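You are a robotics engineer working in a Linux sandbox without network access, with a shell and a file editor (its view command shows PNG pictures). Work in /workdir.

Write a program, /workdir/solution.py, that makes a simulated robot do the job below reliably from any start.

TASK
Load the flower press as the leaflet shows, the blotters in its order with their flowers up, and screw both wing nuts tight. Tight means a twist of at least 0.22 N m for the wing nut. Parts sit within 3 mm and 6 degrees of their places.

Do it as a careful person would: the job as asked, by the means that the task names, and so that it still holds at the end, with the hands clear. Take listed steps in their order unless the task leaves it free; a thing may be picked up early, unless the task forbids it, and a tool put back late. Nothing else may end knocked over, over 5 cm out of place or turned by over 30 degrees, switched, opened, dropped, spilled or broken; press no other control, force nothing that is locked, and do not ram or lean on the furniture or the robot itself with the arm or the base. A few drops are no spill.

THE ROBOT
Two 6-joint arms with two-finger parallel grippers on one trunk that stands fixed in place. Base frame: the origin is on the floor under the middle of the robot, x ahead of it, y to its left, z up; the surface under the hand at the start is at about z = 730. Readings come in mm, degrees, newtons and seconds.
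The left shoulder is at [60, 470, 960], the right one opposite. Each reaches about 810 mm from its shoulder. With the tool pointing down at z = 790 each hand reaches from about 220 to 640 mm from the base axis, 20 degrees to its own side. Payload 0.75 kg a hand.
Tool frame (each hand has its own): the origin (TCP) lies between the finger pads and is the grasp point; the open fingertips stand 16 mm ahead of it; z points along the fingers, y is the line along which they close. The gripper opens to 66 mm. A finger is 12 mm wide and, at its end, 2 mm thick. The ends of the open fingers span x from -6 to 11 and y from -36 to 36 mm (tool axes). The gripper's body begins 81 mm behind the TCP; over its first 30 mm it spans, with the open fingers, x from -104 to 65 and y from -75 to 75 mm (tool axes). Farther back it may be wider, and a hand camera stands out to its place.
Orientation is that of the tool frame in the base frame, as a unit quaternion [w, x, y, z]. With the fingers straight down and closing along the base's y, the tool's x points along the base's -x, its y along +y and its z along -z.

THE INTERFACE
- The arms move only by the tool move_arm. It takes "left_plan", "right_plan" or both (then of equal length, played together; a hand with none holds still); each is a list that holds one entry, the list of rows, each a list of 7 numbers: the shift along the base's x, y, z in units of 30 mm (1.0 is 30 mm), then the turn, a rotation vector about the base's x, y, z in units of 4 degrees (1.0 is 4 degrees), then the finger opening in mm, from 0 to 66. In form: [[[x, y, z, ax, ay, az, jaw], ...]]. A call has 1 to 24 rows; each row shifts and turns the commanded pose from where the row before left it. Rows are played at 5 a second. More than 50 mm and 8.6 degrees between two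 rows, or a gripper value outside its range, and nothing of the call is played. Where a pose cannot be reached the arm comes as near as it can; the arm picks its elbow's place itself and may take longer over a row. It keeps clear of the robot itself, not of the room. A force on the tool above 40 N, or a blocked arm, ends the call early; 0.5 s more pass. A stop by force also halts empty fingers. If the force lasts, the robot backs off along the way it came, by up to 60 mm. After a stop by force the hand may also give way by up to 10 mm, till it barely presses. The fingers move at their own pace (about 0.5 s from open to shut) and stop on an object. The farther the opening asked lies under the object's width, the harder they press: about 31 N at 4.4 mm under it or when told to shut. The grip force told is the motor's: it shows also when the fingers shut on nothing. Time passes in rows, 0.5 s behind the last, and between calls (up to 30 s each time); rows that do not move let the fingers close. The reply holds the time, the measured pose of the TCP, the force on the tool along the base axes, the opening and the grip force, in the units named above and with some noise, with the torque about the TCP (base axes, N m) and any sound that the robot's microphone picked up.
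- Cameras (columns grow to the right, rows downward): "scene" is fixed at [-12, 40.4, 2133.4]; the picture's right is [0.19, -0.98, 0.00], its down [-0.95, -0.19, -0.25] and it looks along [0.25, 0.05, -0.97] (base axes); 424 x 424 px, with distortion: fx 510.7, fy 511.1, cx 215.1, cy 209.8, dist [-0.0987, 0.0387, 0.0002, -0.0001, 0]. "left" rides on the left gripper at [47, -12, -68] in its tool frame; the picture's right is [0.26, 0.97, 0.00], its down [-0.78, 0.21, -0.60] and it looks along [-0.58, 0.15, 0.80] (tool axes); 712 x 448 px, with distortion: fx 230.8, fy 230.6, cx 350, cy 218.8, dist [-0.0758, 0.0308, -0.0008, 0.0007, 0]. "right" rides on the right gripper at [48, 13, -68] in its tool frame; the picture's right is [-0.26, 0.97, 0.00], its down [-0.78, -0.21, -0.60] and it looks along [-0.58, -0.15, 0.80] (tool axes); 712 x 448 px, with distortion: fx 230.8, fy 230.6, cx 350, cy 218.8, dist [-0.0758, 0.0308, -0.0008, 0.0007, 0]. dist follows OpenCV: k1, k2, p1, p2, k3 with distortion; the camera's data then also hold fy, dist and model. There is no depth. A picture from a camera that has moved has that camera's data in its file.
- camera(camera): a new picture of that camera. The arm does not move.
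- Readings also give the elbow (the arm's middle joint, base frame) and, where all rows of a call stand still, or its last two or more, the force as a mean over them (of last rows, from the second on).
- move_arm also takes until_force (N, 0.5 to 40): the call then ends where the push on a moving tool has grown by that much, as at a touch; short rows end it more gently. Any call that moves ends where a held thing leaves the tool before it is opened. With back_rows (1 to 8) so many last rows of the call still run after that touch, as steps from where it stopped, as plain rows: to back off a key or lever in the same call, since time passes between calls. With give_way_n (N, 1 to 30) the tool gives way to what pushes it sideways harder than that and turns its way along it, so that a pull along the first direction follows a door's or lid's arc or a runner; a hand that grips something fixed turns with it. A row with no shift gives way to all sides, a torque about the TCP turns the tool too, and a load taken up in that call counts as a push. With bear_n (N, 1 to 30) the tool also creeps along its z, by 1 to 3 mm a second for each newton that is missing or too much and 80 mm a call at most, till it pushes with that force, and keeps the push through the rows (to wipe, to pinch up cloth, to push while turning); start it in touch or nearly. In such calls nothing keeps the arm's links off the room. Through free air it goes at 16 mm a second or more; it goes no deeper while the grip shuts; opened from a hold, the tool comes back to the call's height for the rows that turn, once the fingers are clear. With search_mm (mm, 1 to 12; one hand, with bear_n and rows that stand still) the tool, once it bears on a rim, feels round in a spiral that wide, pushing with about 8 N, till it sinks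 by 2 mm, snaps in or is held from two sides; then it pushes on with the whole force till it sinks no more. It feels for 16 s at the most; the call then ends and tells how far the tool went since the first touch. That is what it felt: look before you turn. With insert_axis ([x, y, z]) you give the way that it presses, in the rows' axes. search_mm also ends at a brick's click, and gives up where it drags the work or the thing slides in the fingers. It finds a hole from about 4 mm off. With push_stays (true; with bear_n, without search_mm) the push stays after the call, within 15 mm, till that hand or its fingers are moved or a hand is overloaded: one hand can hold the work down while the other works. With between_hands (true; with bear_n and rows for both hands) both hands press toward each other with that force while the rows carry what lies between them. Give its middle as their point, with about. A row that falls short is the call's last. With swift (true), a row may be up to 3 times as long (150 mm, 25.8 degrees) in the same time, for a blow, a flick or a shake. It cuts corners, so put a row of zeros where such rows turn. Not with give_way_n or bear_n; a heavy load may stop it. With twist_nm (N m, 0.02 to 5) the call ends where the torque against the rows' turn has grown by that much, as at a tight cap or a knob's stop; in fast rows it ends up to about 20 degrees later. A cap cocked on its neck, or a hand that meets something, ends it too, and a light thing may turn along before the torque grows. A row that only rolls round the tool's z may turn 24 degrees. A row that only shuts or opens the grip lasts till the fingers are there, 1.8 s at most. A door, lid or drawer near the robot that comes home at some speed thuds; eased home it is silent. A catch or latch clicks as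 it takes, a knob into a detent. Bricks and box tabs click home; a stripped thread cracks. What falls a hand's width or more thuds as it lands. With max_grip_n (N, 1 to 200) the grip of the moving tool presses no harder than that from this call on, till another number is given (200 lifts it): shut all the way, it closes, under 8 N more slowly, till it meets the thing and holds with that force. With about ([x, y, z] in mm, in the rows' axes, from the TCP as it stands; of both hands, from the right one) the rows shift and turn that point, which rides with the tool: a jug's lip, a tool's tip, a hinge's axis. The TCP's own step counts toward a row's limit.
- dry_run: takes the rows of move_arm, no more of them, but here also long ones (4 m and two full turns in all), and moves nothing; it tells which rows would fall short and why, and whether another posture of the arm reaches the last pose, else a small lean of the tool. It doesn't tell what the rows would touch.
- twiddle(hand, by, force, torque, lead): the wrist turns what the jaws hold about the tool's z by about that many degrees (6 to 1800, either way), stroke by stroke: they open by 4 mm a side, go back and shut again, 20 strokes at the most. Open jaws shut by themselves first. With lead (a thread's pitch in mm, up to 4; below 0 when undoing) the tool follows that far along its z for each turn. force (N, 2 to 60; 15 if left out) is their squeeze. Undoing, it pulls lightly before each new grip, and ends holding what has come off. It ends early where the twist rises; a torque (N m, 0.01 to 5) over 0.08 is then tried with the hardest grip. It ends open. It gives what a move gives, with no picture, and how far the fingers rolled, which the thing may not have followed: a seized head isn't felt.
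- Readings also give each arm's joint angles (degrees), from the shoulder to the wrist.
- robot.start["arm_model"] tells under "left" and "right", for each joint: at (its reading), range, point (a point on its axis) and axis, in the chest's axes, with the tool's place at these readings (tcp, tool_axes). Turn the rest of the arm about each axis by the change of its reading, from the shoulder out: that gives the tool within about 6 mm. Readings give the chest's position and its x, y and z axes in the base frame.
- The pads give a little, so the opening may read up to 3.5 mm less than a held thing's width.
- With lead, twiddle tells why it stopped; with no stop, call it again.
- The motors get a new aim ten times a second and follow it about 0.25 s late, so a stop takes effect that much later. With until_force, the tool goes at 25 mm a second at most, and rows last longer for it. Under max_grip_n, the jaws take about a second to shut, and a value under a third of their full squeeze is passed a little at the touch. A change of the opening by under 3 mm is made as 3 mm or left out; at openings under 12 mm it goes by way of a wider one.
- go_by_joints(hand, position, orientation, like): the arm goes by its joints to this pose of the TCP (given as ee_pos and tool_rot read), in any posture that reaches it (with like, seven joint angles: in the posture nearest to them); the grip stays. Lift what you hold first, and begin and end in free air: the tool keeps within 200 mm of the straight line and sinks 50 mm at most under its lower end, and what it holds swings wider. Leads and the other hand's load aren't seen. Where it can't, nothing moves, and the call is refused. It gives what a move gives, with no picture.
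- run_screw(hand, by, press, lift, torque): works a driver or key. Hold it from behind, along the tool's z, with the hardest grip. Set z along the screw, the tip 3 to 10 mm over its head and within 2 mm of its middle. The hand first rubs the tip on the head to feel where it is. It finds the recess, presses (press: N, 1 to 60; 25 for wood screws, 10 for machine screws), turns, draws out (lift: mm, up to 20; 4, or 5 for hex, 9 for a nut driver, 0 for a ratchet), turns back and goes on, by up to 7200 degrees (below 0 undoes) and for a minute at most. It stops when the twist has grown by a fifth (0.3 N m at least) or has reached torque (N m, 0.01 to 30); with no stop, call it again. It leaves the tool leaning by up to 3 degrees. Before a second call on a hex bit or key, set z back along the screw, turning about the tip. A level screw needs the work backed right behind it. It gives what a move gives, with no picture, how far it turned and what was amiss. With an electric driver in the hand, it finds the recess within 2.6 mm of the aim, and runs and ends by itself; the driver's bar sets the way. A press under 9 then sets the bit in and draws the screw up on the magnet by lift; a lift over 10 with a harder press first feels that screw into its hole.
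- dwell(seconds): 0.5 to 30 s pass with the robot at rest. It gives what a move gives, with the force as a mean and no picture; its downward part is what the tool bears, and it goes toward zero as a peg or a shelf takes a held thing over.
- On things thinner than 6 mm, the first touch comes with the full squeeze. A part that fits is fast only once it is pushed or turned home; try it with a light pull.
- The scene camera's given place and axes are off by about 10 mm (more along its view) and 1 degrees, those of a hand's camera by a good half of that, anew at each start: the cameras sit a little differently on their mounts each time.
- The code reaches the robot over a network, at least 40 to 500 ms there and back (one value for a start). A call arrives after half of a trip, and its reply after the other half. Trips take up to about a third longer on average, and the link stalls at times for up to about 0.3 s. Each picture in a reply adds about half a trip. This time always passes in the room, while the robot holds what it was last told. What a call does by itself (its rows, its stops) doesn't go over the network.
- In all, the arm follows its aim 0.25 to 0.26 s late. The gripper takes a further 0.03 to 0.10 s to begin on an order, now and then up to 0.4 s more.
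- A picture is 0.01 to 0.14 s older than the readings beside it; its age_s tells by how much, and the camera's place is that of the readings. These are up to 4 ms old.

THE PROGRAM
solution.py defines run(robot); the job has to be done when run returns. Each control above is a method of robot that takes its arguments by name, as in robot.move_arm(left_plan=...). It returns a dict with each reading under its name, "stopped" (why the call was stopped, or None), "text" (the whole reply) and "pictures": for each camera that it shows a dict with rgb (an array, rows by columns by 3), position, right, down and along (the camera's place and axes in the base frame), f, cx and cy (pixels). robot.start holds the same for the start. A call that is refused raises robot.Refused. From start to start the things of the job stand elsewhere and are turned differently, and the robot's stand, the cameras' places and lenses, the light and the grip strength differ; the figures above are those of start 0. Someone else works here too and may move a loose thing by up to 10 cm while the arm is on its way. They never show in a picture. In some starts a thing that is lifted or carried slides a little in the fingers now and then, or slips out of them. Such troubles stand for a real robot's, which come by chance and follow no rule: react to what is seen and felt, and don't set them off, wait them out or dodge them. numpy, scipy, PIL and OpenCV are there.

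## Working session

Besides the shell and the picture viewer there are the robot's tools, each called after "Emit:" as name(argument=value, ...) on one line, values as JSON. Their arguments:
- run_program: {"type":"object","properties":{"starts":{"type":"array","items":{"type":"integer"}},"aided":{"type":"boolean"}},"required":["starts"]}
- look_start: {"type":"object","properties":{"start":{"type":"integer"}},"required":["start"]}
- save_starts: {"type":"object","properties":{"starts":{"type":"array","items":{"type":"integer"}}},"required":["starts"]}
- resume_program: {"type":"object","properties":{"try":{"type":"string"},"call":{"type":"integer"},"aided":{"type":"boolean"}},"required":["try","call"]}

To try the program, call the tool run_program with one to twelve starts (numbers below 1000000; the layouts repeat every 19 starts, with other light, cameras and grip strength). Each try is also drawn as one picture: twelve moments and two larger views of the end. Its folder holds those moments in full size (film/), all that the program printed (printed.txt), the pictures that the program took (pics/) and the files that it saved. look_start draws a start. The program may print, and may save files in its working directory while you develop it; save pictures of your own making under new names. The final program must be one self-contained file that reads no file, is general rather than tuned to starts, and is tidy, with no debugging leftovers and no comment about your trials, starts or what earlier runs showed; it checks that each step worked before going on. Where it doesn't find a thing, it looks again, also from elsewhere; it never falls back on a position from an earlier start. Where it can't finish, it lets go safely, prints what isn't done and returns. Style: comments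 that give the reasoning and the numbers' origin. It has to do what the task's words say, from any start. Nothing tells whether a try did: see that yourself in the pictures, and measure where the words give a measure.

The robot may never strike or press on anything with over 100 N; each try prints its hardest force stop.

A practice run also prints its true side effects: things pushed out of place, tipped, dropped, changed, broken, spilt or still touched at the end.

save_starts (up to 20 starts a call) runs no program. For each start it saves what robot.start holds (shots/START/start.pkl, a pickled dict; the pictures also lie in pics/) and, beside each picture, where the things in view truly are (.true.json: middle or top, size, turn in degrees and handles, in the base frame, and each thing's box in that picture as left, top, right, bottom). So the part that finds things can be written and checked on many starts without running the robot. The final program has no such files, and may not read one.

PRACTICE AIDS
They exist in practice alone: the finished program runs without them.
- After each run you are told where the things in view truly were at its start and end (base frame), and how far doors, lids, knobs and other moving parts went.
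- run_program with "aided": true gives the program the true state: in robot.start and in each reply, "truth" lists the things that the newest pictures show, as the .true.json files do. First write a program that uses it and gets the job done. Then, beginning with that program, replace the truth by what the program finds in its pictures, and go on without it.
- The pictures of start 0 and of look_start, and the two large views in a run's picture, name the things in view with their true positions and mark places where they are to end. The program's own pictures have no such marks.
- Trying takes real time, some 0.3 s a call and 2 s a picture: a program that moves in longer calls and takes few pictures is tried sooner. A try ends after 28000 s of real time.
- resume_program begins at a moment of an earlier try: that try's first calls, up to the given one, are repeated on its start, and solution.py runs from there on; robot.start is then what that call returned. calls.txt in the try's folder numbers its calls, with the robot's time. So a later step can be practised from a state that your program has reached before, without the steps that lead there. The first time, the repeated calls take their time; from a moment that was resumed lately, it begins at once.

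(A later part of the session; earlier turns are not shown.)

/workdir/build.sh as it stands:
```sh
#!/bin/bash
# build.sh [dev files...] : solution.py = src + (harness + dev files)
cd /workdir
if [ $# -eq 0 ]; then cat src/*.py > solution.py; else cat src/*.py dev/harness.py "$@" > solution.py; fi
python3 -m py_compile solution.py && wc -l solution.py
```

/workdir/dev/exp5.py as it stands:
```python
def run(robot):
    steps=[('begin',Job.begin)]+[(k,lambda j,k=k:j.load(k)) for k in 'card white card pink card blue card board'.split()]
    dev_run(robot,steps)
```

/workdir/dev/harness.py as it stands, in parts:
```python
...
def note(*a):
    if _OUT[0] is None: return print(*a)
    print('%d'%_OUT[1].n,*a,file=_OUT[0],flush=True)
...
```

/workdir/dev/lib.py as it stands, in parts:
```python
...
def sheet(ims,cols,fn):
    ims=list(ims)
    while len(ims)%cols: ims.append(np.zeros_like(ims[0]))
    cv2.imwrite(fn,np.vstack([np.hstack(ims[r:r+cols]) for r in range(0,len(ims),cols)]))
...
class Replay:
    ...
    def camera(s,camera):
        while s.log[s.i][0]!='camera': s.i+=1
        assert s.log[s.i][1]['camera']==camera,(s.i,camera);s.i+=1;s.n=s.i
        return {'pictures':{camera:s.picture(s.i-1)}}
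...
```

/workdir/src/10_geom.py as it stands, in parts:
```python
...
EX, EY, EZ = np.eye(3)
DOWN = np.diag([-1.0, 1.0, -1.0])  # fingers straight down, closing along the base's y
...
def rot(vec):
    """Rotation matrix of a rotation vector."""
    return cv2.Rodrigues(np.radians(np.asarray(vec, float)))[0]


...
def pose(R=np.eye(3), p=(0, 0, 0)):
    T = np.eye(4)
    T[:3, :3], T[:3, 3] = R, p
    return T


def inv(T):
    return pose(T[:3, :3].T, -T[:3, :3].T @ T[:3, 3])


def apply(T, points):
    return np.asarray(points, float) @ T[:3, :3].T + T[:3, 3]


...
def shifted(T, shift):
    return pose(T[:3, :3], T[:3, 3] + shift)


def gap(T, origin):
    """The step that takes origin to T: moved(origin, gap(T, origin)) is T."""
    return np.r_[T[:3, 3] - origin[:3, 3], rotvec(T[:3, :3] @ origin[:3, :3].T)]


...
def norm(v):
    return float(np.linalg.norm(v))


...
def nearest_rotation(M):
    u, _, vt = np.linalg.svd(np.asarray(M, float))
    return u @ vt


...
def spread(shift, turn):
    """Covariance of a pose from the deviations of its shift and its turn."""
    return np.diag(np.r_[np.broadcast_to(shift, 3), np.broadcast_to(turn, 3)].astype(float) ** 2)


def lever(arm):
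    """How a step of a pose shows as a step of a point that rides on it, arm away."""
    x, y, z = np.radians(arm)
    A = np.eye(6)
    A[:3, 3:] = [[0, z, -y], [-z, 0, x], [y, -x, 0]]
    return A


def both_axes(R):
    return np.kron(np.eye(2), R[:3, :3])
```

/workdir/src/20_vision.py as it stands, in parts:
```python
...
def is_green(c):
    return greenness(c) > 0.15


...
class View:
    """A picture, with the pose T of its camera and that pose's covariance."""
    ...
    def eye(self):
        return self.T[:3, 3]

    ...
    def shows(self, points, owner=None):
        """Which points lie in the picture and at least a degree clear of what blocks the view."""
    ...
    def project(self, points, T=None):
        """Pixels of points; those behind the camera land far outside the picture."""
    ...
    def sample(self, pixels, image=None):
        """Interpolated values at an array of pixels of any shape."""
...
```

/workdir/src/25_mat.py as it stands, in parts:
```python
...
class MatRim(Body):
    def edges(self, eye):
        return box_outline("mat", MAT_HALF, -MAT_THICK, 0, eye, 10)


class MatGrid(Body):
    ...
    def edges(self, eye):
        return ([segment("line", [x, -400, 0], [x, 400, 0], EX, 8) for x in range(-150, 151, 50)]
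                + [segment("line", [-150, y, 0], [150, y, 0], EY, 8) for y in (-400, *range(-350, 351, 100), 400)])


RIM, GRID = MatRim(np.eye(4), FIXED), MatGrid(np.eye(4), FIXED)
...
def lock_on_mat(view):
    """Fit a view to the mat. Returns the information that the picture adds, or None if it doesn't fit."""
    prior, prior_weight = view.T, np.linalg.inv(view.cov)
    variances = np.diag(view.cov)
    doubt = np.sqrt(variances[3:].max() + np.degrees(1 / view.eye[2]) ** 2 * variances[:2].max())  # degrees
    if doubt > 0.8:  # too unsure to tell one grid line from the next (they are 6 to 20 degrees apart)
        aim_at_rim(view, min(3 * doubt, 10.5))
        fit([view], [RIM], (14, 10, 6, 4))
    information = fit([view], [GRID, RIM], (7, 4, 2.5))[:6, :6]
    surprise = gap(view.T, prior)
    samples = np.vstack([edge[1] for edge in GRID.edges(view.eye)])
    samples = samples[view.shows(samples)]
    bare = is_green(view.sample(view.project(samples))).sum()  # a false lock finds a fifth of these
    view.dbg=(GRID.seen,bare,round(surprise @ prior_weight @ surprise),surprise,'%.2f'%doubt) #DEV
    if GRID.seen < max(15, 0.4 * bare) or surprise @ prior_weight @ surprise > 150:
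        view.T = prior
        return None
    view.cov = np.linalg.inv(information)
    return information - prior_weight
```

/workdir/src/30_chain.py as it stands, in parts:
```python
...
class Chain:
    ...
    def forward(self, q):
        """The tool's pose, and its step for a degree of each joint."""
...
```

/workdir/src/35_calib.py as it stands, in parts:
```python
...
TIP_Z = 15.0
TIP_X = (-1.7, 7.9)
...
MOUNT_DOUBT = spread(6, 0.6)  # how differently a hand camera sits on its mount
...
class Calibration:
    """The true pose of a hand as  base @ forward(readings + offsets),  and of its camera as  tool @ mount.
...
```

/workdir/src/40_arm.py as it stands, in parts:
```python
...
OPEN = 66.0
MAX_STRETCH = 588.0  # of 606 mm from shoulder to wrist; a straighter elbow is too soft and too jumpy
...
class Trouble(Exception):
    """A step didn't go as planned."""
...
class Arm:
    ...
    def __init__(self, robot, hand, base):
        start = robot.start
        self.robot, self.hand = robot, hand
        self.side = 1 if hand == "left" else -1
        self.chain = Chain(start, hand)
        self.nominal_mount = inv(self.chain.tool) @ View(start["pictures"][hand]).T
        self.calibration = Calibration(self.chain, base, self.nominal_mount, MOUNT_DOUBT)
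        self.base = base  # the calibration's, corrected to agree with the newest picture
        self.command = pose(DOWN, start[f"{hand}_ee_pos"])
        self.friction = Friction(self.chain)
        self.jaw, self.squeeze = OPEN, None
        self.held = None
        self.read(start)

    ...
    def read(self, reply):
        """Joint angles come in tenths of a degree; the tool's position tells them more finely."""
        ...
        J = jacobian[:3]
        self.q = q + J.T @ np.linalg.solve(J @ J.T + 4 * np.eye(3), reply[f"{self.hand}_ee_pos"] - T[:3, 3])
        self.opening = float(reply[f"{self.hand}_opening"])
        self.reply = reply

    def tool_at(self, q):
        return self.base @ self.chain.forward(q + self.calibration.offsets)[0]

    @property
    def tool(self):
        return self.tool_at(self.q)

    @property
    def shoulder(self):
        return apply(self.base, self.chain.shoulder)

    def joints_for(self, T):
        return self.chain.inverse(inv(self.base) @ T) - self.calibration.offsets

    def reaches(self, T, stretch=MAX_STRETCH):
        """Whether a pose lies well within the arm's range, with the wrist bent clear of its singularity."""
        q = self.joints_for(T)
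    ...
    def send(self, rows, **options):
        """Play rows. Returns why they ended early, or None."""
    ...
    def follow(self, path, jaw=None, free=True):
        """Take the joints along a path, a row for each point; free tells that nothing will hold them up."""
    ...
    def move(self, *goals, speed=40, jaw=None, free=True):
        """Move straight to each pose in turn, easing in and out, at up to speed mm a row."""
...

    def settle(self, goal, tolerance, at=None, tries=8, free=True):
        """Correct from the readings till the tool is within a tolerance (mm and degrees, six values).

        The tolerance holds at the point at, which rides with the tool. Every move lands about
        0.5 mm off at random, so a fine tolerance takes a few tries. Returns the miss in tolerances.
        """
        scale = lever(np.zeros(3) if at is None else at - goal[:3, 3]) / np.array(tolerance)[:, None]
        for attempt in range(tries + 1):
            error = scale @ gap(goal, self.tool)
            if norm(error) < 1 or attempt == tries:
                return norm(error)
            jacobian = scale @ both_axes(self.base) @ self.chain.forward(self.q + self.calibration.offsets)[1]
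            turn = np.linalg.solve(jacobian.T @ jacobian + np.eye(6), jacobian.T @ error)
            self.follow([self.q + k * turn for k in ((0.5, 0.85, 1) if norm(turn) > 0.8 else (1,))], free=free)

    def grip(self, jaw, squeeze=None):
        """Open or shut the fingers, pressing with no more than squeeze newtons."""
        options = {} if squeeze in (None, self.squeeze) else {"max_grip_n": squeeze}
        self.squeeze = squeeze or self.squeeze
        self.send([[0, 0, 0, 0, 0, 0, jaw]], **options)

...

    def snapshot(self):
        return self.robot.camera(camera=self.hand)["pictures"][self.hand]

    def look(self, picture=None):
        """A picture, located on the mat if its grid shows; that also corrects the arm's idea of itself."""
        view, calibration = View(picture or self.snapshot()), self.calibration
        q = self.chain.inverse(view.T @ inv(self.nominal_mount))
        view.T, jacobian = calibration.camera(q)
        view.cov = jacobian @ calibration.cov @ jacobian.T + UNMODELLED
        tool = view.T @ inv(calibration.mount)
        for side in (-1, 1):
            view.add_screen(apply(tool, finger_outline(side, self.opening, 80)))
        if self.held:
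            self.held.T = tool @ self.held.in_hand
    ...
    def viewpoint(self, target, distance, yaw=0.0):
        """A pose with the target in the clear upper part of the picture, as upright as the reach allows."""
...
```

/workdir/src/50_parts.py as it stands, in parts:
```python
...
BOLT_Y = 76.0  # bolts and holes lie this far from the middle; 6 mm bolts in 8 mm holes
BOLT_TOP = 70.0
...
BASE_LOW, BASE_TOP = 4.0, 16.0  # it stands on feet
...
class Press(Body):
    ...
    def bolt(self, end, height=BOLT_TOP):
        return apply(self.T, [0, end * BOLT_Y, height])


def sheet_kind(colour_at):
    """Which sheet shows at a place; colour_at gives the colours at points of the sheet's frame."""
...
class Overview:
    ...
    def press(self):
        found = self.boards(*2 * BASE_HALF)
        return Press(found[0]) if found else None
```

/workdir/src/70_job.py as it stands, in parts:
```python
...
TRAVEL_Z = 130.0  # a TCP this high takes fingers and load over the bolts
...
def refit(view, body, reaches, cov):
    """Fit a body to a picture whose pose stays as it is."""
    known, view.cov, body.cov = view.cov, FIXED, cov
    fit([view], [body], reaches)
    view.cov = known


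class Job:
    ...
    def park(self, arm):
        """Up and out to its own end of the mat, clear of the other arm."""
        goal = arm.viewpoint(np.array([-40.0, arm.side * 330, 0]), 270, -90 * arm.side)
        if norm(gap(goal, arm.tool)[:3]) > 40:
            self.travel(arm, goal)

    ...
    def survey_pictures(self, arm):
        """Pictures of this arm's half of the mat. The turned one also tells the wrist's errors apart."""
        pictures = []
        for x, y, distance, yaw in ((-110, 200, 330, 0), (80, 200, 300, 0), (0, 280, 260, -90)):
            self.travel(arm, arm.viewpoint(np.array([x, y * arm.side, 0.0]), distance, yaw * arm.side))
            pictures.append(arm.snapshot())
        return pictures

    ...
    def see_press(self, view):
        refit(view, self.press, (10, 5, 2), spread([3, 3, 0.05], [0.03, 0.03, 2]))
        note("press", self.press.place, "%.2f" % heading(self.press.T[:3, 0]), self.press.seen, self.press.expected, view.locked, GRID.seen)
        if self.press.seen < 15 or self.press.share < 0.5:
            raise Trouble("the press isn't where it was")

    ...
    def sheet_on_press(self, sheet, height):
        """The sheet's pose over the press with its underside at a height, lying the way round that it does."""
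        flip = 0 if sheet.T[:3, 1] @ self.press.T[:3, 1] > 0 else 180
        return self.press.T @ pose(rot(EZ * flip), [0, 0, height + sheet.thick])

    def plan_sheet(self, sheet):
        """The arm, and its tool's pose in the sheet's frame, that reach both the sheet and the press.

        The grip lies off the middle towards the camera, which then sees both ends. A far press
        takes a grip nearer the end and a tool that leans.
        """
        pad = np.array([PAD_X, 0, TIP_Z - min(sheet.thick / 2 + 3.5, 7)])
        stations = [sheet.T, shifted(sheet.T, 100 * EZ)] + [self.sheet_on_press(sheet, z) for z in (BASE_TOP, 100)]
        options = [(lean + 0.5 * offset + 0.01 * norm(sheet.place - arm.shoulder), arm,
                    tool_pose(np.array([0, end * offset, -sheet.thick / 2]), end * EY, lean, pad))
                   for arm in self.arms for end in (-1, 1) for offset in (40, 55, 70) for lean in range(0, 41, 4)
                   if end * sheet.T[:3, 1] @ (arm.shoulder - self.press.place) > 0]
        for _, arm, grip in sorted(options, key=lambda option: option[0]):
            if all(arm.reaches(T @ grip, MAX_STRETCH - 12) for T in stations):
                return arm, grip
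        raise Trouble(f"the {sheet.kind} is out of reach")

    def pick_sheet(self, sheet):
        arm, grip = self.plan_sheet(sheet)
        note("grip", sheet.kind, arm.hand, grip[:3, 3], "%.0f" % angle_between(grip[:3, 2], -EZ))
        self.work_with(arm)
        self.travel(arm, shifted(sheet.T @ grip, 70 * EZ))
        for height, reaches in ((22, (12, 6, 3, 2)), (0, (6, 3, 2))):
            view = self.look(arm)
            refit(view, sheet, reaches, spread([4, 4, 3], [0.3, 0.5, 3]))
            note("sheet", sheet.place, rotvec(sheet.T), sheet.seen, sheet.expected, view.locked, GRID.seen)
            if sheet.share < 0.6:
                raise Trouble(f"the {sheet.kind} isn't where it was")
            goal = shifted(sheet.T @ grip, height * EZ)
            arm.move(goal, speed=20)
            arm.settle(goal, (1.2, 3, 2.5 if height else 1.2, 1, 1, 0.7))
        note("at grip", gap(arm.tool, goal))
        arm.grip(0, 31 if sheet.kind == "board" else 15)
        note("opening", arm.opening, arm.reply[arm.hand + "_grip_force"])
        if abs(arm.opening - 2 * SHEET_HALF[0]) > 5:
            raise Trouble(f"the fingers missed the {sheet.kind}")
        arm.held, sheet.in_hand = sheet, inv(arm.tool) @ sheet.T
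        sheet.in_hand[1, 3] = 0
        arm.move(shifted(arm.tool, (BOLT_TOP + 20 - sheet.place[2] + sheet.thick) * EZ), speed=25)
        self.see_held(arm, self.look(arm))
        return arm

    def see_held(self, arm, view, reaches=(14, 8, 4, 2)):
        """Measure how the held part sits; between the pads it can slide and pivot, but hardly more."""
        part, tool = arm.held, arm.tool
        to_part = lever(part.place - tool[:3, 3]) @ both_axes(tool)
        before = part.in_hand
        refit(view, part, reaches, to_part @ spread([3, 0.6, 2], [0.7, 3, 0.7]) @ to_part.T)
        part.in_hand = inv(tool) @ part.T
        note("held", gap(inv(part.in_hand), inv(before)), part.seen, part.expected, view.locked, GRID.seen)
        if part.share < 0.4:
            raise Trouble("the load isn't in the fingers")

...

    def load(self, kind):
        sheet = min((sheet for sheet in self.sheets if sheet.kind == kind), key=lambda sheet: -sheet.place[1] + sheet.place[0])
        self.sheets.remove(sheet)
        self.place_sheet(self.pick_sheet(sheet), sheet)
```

```bash
cd /workdir; python3 - <<'E'
import re
def sub(fn,a,b):
    s=open(fn).read(); assert a in s,(fn,a); open(fn,'w').write(s.replace(a,b))
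sub('src/25_mat.py','''    samples = np.vstack([edge[1] for edge in GRID.edges(view.eye)])
    samples = samples[view.shows(samples)]
    bare = is_green(view.sample(view.project(samples))).sum()  # a false lock finds a fifth of these
    view.dbg=(GRID.seen,bare,round(surprise @ prior_weight @ surprise),surprise,'%.2f'%doubt) #DEV
    if GRID.seen < max(15, 0.4 * bare) or surprise @ prior_weight @ surprise > 150:
''','''    needed = 15
    if doubt > 0.8:  # a false lock finds only a fifth of the grid that lies bare
        samples = np.vstack([edge[1] for edge in GRID.edges(view.eye)])
        needed = max(needed, 0.4 * is_green(view.sample(view.project(samples[view.shows(samples)]))).sum())
    view.dbg=(GRID.seen,needed,round(surprise @ prior_weight @ surprise),surprise,'%.2f'%doubt) #DEV
    if GRID.seen < needed or surprise @ prior_weight @ surprise > 150:
''')
sub('src/40_arm.py','''    def settle(self, goal, tolerance, at=None, tries=8, free=True):
        """Correct from the readings till the tool is within a tolerance (mm and degrees, six values).

        The tolerance holds at the point at, which rides with the tool. Every move lands about
        0.5 mm off at random, so a fine tolerance takes a few tries. Returns the miss in tolerances.
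        """
        scale = lever(np.zeros(3) if at is None else at - goal[:3, 3]) / np.array(tolerance)[:, None]
        for attempt in range(tries + 1):
            error = scale @ gap(goal, self.tool)
            if norm(error) < 1 or attempt == tries:
                return norm(error)
            jacobian = scale @ both_axes(self.base) @ self.chain.forward(self.q + self.calibration.offsets)[1]
            turn = np.linalg.solve(jacobian.T @ jacobian + np.eye(6), jacobian.T @ error)
            self.follow([self.q + k * turn for k in ((0.5, 0.85, 1) if norm(turn) > 0.8 else (1,))], free=free)
''','''    def settle(self, goal, tolerance, at=None, tries=8, free=True, dipping=False):
        """Correct from the readings till the tool is within a tolerance (mm and degrees, six values).

        The tolerance holds at the point at, which rides with the tool. Every move lands about
        0.5 mm off at random, so a fine tolerance takes a few tries. With dipping, an error
        along the arc of dip() counts as one of height alone. Returns the miss in tolerances.
        """
        scale = lever(np.zeros(3) if at is None else at - goal[:3, 3])
        if dipping:
            arc = scale @ self.jacobian[:, 1]
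            scale = scale - np.outer(arc * [1, 1, 0, 1, 1, 1] / arc[2], scale[2])
        scale = scale / np.array(tolerance)[:, None]
        for attempt in range(tries + 1):
            error = scale @ gap(goal, self.tool)
            if norm(error) < 1 or attempt == tries:
                return norm(error)
            jacobian = scale @ self.jacobian
            turn = np.linalg.solve(jacobian.T @ jacobian + np.eye(6), jacobian.T @ error)
            self.follow([self.q + k * turn for k in ((0.5, 0.85, 1) if norm(turn) > 0.8 else (1,))], free=free)

    def lowered(self, q, depth):
        """These joint angles with the shoulder turned so that the tool is so much lower."""
        return q - np.eye(6)[1] * depth / self.chain.forward(q + self.calibration.offsets)[1][2, 1]

    def above(self, T, height):
        """The pose from which dip(height) leads to T."""
        return self.tool_at(self.lowered(self.joints_for(T), -height))

    def dip(self, depth):
        """Lower the tool by the shoulder alone: friction holds the other joints, so the aim stays true."""
        count = int(abs(depth) / 2) + 2
        self.follow([self.lowered(self.q, depth * (k + 1) / count) for k in range(count)], free=False)
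''')
sub('src/40_arm.py','''    @property
    def shoulder(self):''','''    @property
    def jacobian(self):
        return both_axes(self.base) @ self.chain.forward(self.q + self.calibration.offsets)[1]

    @property
    def shoulder(self):''')
sub('src/40_arm.py','''    def snapshot(self):
        return self.robot.camera(camera=self.hand)["pictures"][self.hand]
''','''    def snapshot(self):
        return self.robot.camera(camera=self.hand)["pictures"][self.hand]

    def still_snapshot(self):
        """A picture at rest. It also tells the mount that the robot reckons with: that links a
        picture's pose to joint angles, which the camera's reply doesn't give."""
        self.send([[0, 0, 0, 0, 0, 0, self.jaw]] * 3)
        picture = self.snapshot()
        self.mount_samples.append(inv(self.chain.forward(self.q)[0]) @ View(picture).T)
        mean = np.mean(self.mount_samples, 0)
        self.nominal_mount = pose(nearest_rotation(mean[:3, :3]), mean[:3, 3])
        return picture
''')
sub('src/40_arm.py','''        self.calibration = Calibration(self.chain, base, self.nominal_mount, MOUNT_DOUBT)
''','''        self.mount_samples = []
        self.calibration = Calibration(self.chain, base, self.nominal_mount, MOUNT_DOUBT)
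''')
sub('src/70_job.py','pictures.append(arm.snapshot())','pictures.append(arm.still_snapshot())')
sub('src/70_job.py','''        options = [(lean + 0.5 * offset + 0.01 * norm(sheet.place - arm.shoulder), arm,''','''        options = [(lean + 0.3 * offset + 0.05 * norm(sheet.place - arm.shoulder), arm,''')
sub('src/70_job.py','for offset in (40, 55, 70) for lean in range(0, 41, 4)','for offset in (55, 66, 78) for lean in range(0, 41, 2)')
sub('src/70_job.py','if all(arm.reaches(T @ grip, MAX_STRETCH - 12) for T in stations):','if all(arm.reaches(T @ grip, MAX_STRETCH - 6) for T in stations):')
s=open('src/70_job.py').read()
a=s.index('    def see_held');b=s.index('    def load(')
s=s[:a]+'''    def see_held(self, arm, view):
        """Measure how the held part sits; between the pads it can slide and pivot, but hardly more."""
        part, tool = arm.held, arm.tool
        to_part = lever(part.place - tool[:3, 3]) @ both_axes(tool)
        before = part.in_hand
        fits = []
        for reaches in ((4, 3, 2), (14, 8, 4, 2)):
            part.T = tool @ before
            refit(view, part, reaches, to_part @ spread([3, 0.6, 2], [0.7, 3, 0.7]) @ to_part.T)
            fits.append((part.share, part.T))
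            if part.share > 0.85:
                break
        share, part.T = max(fits, key=lambda found: found[0])
        part.in_hand = inv(tool) @ part.T
        note("held", gap(inv(part.in_hand), inv(before)), "%.2f" % share, part.expected, view.locked, GRID.seen)
        if share < 0.4:
            raise Trouble("the load isn't in the fingers")

    def place_sheet(self, arm, sheet):
        def tool_for(height):
            return self.sheet_on_press(sheet, height) @ inv(sheet.in_hand)

        def misses():
            sheet.T = arm.tool @ sheet.in_hand
            holes = apply(inv(self.press.T), sheet.holes())
            return holes - np.sign(holes[:, 1:2]) * BOLT_Y * EY - BOLT_TOP * EZ

        arm.move(shifted(tool_for(BOLT_TOP + 22), -85 * self.press.T[:3, 0] * np.sign(self.press.T[0, 0])))
        view = self.look(arm)
        self.see_held(arm, view)
        self.see_press(view)
        arm.move(tool_for(BOLT_TOP + 16), tool_for(BOLT_TOP + 7), speed=25)
        self.see_held(arm, self.look(arm))
        tolerance = (0.6, 0.6, 2, 0.7, 1, 0.4)
        for attempt in range(8):
            miss = arm.settle(arm.above(tool_for(BOLT_TOP - 1), 5), tolerance, self.press.bolt(0), 12, dipping=True)
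            note("hover", "%.1f" % miss, misses().ravel())
            arm.dip(misses()[:, 2].max() + 3)
            note("by readings", misses().ravel())
            self.see_held(arm, self.look(arm))
            note("down", misses().ravel())
            if (misses()[:, 2] < -1.2).all():
                break
            arm.dip(-5)
            self.see_held(arm, self.look(arm))
        else:
            raise Trouble(f"the {sheet.kind} doesn't go over the bolts")
        lowest = min(apply(tool_for(0), [[x, 0, TIP_Z + 1] for x in TIP_X])[:, 2].min(), 0)
        goal = tool_for(max(self.press.top, BASE_TOP - lowest) + 1)
        arm.move(goal, speed=8, free=False)
        self.see_held(arm, self.look(arm))
        note("bottom", misses().ravel(), gap(arm.tool, goal))
        arm.grip(OPEN)
        arm.held = None
        self.press.top += sheet.thick
        arm.move(shifted(arm.tool, (TRAVEL_Z - arm.tool[2, 3]) * EZ), speed=25)
        view = self.look(arm)
        self.see_press(view)
        sheet.T = self.sheet_on_press(sheet, self.press.top - sheet.thick)
        note("on top:", sheet_kind(lambda points: view.sample(view.project(apply(sheet.T, points)))))

'''+s[b:]
s=s.replace('''        sheet.in_hand[1, 3] = 0
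''','''        sheet.in_hand[1, 3] = 0
        sheet.backdrop = "any"
''')
s=s.replace('''        goal = arm.viewpoint(np.array([-40.0, arm.side * 330, 0]), 270, -90 * arm.side)''','''        goal = pose(rot(EZ * -90 * arm.side) @ DOWN, [-40, arm.side * 420, 210])''')
open('src/70_job.py','w').write(s)
E
./build.sh dev/exp5.py
```

```text
1224 solution.py
```

Emit:
run_program(starts=[1,17])

```text
start 1: the program ran to its end; ended at 436 s after 300 calls; force stops 0; side effects: none; picture: runs/011_start1/film.png
truly, at the start (base frame, mm): corrugated card middle [256.0, 310.0, 751.0], turned -90.0 degrees; white blotter middle [339.0, -250.0, 751.0], turned -90.0 degrees; corrugated card middle [422.0, 310.0, 751.0], turned -90.0 degrees; pink blotter middle [504.0, -250.0, 751.0], turned -90.0 degrees; corrugated card middle [256.0, -250.0, 751.0], turned -90.0 degrees; blue blotter middle [339.0, 310.0, 751.0], turned -90.0 degrees; corrugated card middle [505.0, 310.0, 751.0], turned -90.0 degrees; press top board middle [422.0, -250.0, 755.0], turned -90.0 degrees; washer middle [275.0, 145.0, 748.0], turned -90.0 degrees; washer middle [275.0, -85.0, 748.0], turned -90.0 degrees; wing nut middle [229.0, 60.0, 746.0], turned 161.0 degrees; wing nut middle [472.0, 39.0, 746.0], turned 166.0 degrees; press base middle [400.0, 30.0, 774.0], turned -90.0 degrees; green craft board middle [380.0, 30.0, 739.0], turned -90.0 degrees; flower press leaflet middle [701.0, -51.0, 863.0], turned -94.0 degrees
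truly, at the end (base frame, mm): corrugated card middle [400.0, 30.0, 759.0], turned -88.0 degrees; white blotter middle [398.0, 28.0, 763.0], turned -88.0 degrees; corrugated card middle [398.0, 31.0, 766.0], turned -88.0 degrees; pink blotter middle [398.0, 29.0, 770.0], turned -88.0 degrees; corrugated card middle [399.0, 29.0, 781.0], turned -88.0 degrees; blue blotter middle [399.0, 30.0, 777.0], turned -88.0 degrees; corrugated card middle [399.0, 30.0, 773.0], turned -88.0 degrees; press top board middle [400.0, 29.0, 789.0], turned -88.0 degrees; washer middle [275.0, 145.0, 748.0], turned -90.0 degrees; washer middle [275.0, -85.0, 748.0], turned -90.0 degrees; wing nut middle [227.0, 60.0, 746.0], turned 161.0 degrees; wing nut middle [470.0, 40.0, 746.0], turned 165.0 degrees; press base middle [399.0, 30.0, 774.0], turned -88.0 degrees; green craft board middle [380.0, 30.0, 739.0], turned -90.0 degrees; flower press leaflet middle [701.0, -51.0, 863.0], turned -94.0 degrees
done

start 17: the program ran to its end; ended at 359 s after 233 calls; force stops 0; side effects: none; picture: runs/011_start17/film.png
truly, at the start (base frame, mm): corrugated card middle [305.0, 410.0, 751.0], turned -90.0 degrees; white blotter middle [389.0, -150.0, 751.0], turned -90.0 degrees; corrugated card middle [471.0, 410.0, 751.0], turned -90.0 degrees; pink blotter middle [555.0, -150.0, 751.0], turned -90.0 degrees; corrugated card middle [306.0, -150.0, 751.0], turned -90.0 degrees; blue blotter middle [388.0, 410.0, 751.0], turned -90.0 degrees; corrugated card middle [554.0, 410.0, 751.0], turned -90.0 degrees; press top board middle [472.0, -150.0, 755.0], turned -90.0 degrees; washer middle [325.0, 245.0, 748.0], turned -90.0 degrees; washer middle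 [325.0, 15.0, 748.0], turned -90.0 degrees; wing nut middle [488.0, -3.0, 746.0], turned 175.0 degrees; wing nut middle [361.0, 157.0, 746.0], turned 36.0 degrees; press base middle [450.0, 130.0, 774.0], turned -90.0 degrees; green craft board middle [430.0, 130.0, 739.0], turned -90.0 degrees; flower press leaflet middle [742.0, 222.0, 863.0], turned -91.0 degrees
truly, at the end (base frame, mm): corrugated card middle [447.0, 128.0, 759.0], turned -89.0 degrees; white blotter middle [447.0, 127.0, 763.0], turned -89.0 degrees; corrugated card middle [448.0, 126.0, 766.0], turned -89.0 degrees; pink blotter middle [448.0, 126.0, 770.0], turned -89.0 degrees; corrugated card middle [449.0, 128.0, 781.0], turned -89.0 degrees; blue blotter middle [449.0, 128.0, 777.0], turned -89.0 degrees; corrugated card middle [448.0, 126.0, 773.0], turned -89.0 degrees; press top board middle [448.0, 128.0, 789.0], turned -89.0 degrees; washer middle [325.0, 245.0, 748.0], turned -90.0 degrees; washer middle [325.0, 15.0, 748.0], turned -90.0 degrees; wing nut middle [490.0, -3.0, 746.0], turned 175.0 degrees; wing nut middle [363.0, 158.0, 746.0], turned 36.0 degrees; press base middle [448.0, 128.0, 774.0], turned -89.0 degrees; green craft board middle [430.0, 130.0, 739.0], turned -90.0 degrees; flower press leaflet middle [742.0, 222.0, 863.0], turned -91.0 degrees
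done
```

```bash
cd /workdir; cut -c1-130 runs/011_start1/out.txt | head -150
```

```text
0 ===== begin t=0
18 saved after begin
18 ===== card t=34
18 grip card left [ 0.  51.9  7.5] 0
21 sheet [-124.77  279.79   13.82] [ 0.02 -1.87 -0.06] 109 112 True 168
24 sheet [-124.6   279.57   13.45] [-0.14 -1.47 -0.03] 104 112 True 101
33 at grip [ 1.23 -0.93  0.69 -0.06  0.27  0.32]
34 opening 51.3 13.0
36 held [ 0.41  0.03 -0.37  0.27 -0.92  0.32] 1.00 101 True 97
38 held [-0.25 -0.21 -0.09 -0.13 -0.18  0.03] 0.95 101 True 118
38 press [20.95  0.22  0.07] 0.06 39 58 True 118
40 held [-0.05 -0.02  0.31  0.12 -0.17 -0.07] 0.99 101 True 149
49 hover 0.5 [ 0.8  -1.03  5.37  0.68 -1.04  3.64]
50 by readings [-1.14  0.99 -6.65 -1.05  0.99 -6.22]
51 held [-0.07 -0.07 -0.   -0.02 -0.23  0.02] 0.95 101 True 149
51 down [-1.25  0.86 -6.88 -1.03  0.86 -6.18]
53 held [ 0.    0.92  0.93  0.3   0.19 -0.05] 0.68 101 True 120
53 bottom [ -0.98  -0.55 -48.92  -0.87  -0.55 -48.97] [-0.88  0.38  0.71  0.28  0.25 -0.09]
56 press [18.55  0.69  0.11] 0.80 120 138 True 215
56 on top: card
56 saved after card
56 ===== white t=87
56 grip white right [  0.  -51.9   8.1] 0
59 sheet [ -41.55 -279.78   13.15] [-0.07  0.29 -0.01] 112 112 True 346
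62 sheet [ -41.59 -279.77   13.16] [-0.02  0.22 -0.02] 112 112 True 282
64 at grip [ 0.75 -0.73 -0.06  0.3   0.16 -0.14]
65 opening 51.3 13.1
67 held [ 0.45 -0.26 -0.44  0.04  0.46 -0.33] 1.00 88 True 227
69 held [ 0.09  0.01 -0.03 -0.    0.46  0.02] 0.99 101 True 181
69 press [19.51  0.41  0.12] 0.51 42 57 True 181
71 held [ 0.03 -0.39  0.16  2.26  0.19  0.2 ] 0.99 92 True 188
83 hover 0.8 [1.39 1.2  4.46 1.11 1.2  5.26]
84 by readings [ 1.16  0.68 -0.18  0.94  0.68  0.1 ]
85 held [-0.08 -0.05  0.14  0.   -0.09  0.03] 0.98 92 True 165
85 down [ 1.44  0.27 -0.42  1.41  0.27  0.04]
87 held [-0.02  0.04  0.03 -0.1  -0.06  0.  ] 0.99 92 True 159
89 hover 1.0 [0.45 1.32 3.97 0.28 1.31 4.97]
90 by readings [-0.13  1.79  3.61 -0.34  1.78  4.87]
91 held [ 0.34  0.08 -1.01  0.38 -0.14  0.19] 0.97 92 True 173
91 down [-0.45  0.98  4.66 -0.18  0.98  4.94]
93 held [ 0.25 -0.   -0.64  0.3  -0.1   0.16] 0.98 93 True 146
95 hover 1.0 [0.8  1.31 5.08 0.44 1.3  6.39]
96 by readings [-1.53 -0.25 -5.45 -1.92 -0.25 -6.05]
97 held [ 0.27 -0.35 -0.69  0.4   0.3   0.06] 0.98 91 True 174
97 down [-1.8  -0.73 -4.85 -2.07 -0.74 -6.59]
99 held [ 0.02 -0.63  0.16 -0.    0.07 -0.02] 1.00 44 True 153
99 bottom [ -0.39   0.23 -43.    -0.56   0.23 -42.6 ] [-0.39 -0.43  2.84  0.15  0.08  0.05]
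102 press [18.59  0.39  0.12] 0.77 118 123 True 270
102 on top: white
102 saved after white
102 ===== card t=151
102 grip card left [ 0.  51.9  7.5] 0
105 sheet [ 41.61 279.87  14.77] [ 0.17  1.15 -0.03] 112 112 True 240
107 sheet [ 41.64 279.68  14.22] [ 0.03  0.71 -0.04] 106 112 True 178
109 at grip [ 0.21 -0.52  0.19 -0.13 -0.19 -0.4 ]
110 opening 51.3 13.4
112 held [-0.13 -0.48  0.2   0.45  0.34  0.28] 0.94 81 True 141
114 held [ 0.12  0.08 -0.15 -0.18  0.7   0.02] 0.98 82 True 120
114 press [19.57  0.49  0.13] 0.90 39 47 True 120
116 held [ 0.01 -0.04  0.19  0.05  0.47  0.07] 0.99 93 True 160
124 hover 1.0 [ 0.49 -1.27  4.3   0.32 -1.28  3.34]
125 by readings [-1.19  0.72 -7.75 -1.36  0.71 -6.78]
126 held [ 0.06  0.08 -0.09 -0.07  0.07 -0.03] 0.95 92 True 160
126 down [-1.53  0.42 -8.25 -1.81  0.42 -6.85]
128 held [ 0.1   0.08  0.34  0.46 -0.02 -0.08] 0.81 67 True 139
128 bottom [ -0.31   0.1  -41.31  -1.05   0.1  -41.62] [-0.82  0.19  4.37  0.34  0.05  0.2 ]
131 press [19.48  0.29  0.16] 1.54 120 122 True 232
131 on top: card
131 saved after card
131 ===== pink t=194
131 grip pink right [  0.  -51.9   8.1] 0
134 sheet [ 124.72 -279.61   13.05] [-0.11  1.64 -0.04] 112 112 True 182
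138 sheet [ 124.72 -279.69   12.99] [-0.05  1.25 -0.  ] 112 112 True 130
141 at grip [ 0.66 -0.33  0.67 -0.03 -0.09 -0.07]
142 opening 51.3 13.1
144 held [ 0.19 -0.97  0.07 -0.27  1.07 -0.23] 1.00 101 True 106
146 held [ 0.27 -0.87  1.38  2.11  0.2   0.68] 0.74 101 True 180
146 press [20.23 -0.13  0.16] 1.35 45 48 True 180
148 held [-0.2  -0.02 -1.12  2.22  0.31 -0.51] 1.00 91 True 166
160 hover 0.8 [1.   1.19 3.77 1.08 1.19 3.93]
161 by readings [1.15 1.43 0.84 1.28 1.43 1.14]
162 held [-0.02  0.02  0.04  0.07 -0.03  0.  ] 1.00 90 True 152
162 down [1.37 0.85 0.82 1.44 0.85 0.97]
164 held [ 0.58  0.29 -1.78  0.65 -0.16  0.27] 0.97 91 True 153
168 hover 1.0 [1.18 1.06 4.96 0.5  1.06 5.33]
169 by readings [-0.52 -0.38 -1.59 -1.39 -0.39 -2.46]
170 held [ 0.1  -0.66 -0.16  0.22  0.06  0.09] 1.00 91 True 165
170 down [-0.15 -0.16 -1.3  -0.92 -0.17 -2.61]
172 held [ 0.01 -0.35  0.11 -0.03  0.07 -0.05] 1.00 54 True 162
172 bottom [  0.61   0.19 -36.54   0.43   0.19 -36.04] [ 0.55 -0.18  5.25  0.17 -0.19  0.02]
175 press [19.8  -0.18  0.18] 1.67 118 122 True 252
175 on top: pink
175 saved after pink
175 ===== card t=255
175 grip card left [ 0.  51.9  7.5] 0
178 sheet [124.69 279.86  14.9 ] [0.19 1.84 0.  ] 111 112 True 181
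181 sheet [124.77 279.75  14.41] [ 0.11  1.44 -0.01] 109 112 True 137
183 at grip [-0.22 -0.07  0.29 -0.04 -0.27  0.16]
184 opening 51.3 13.9
186 held [-0.03 -0.51  0.48  0.41  0.38 -0.17] 0.98 102 True 123
188 held [ 0.23  0.05  0.14 -0.02  0.43 -0.01] 0.95 82 True 125
188 press [19.8   0.07  0.18] 1.63 28 28 True 125
190 held [0.   0.02 0.3  0.12 0.44 0.01] 0.99 92 True 173
196 hover 1.0 [ 0.31 -1.03  5.47  0.69 -1.04  4.15]
197 by readings [-1.07  1.4  -6.31 -1.    1.4  -5.53]
198 held [-0.03 -0.01  0.17  0.07  0.12  0.01] 0.97 91 True 164
198 down [-1.54  0.92 -6.78 -1.36  0.91 -5.89]
200 held [-0.32 -3.58 -2.74 -0.47  0.34 -0.05] 0.81 62 True 158
200 bottom [  0.94   3.78 -32.17  -0.62   3.77 -30.52] [-0.68  0.07  4.63  0.14  0.17  0.54]
203 press [19.78 -0.06  0.21] 1.63 120 122 True 256
203 on top: card
203 saved after card
203 ===== blue t=298
203 grip blue left [ 0.  51.9  8.1] 0
205 sheet [-41.48 279.89  13.67] [0.21 0.42 0.01] 112 112 True 295
209 sheet [-41.43 279.68  13.13] [-0.07  0.39 -0.05] 111 112 True 247
211 at grip [-1.01 -0.44 -0.16 -0.17  0.07 -0.1 ]
212 opening 51.3 13.2
214 held [ 0.2  -0.03 -0.19  0.22 -0.95 -0.72] 0.99 82 True 211
216 held [-0.09  0.43  0.09 -3.28 -0.13  0.24] 0.97 78 True 114
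216 press [19.81 -0.16  0.21] 1.62 24 26 True 114
218 held [-0.03 -0.03  0.34  0.11  0.1   0.01] 1.00 91 True 144
220 hover 0.8 [ 0.73 -0.9   4.14  0.65 -0.9   4.08]
221 by readings [-0.93  0.89 -6.19 -0.98  0.88 -4.45]
222 held [ 0.03  0.04 -0.1  -0.02 -0.03 -0.03] 1.00 90 True 171
222 down [-0.74  0.67 -6.48 -0.83  0.66 -4.4 ]
224 held [ 0.01 -0.36 -0.12  0.56 -0.02  0.  ] 0.99 71 True 141
224 bottom [ -0.98   0.93 -29.12  -1.64   0.93 -30.21] [-1.51  0.61  4.04  0.14  0.17  0.25]
227 press [19.46  0.15  0.24] 1.92 121 121 True 231
227 on top: blue
227 saved after blue
227 ===== card t=333
227 grip card right [  0.  -51.9   7.5] 0
230 sheet [-124.66 -279.51   13.21] [ 0.25 -0.54  0.01] 112 112 True 280
235 sheet [-124.74 -279.36   13.5 ] [ 0.08 -0.38  0.02] 112 112 True 215
237 at grip [-0.64 -0.96 -0.4   0.05  0.13 -0.09]
238 opening 51.3 14.4
240 held [-0.49 -0.85 -0.59 -0.23  0.05 -0.98] 1.00 100 True 223
242 held [ 0.03 -0.02  0.12 -0.01  0.08  0.01] 1.00 100 True 180
242 press [19.76 -0.11  0.24] 1.75 27 27 True 180
244 held [ 0.17 -0.72 -0.67  0.29  0.02  0.06] 0.89 91 True 237
248 hover 0.8 [0.64 1.12 3.87 0.75 1.11 4.42]
249 by readings [-0.34  0.32 -1.01 -0.55  0.32 -0.96]
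250 held [-0.2  -0.06  0.44 -0.1  -0.   -0.07] 0.96 89 True 216
250 down [ 0.26 -0.01 -1.72 -0.15 -0.02 -1.2 ]
252 held [-0.07  0.07  0.07 -0.03 -0.2   0.01] 0.96 90 True 207
259 hover 0.5 [0.67 1.15 3.55 0.75 1.14 5.24]
260 by readings [-0.73 -0.9  -0.56 -0.94 -0.9   0.18]
261 held [-0.01 -0.09 -0.01  0.05 -0.04  0.  ] 0.93 89 True 210
261 down [-0.5  -1.3  -0.25 -0.87 -1.3   0.42]
```

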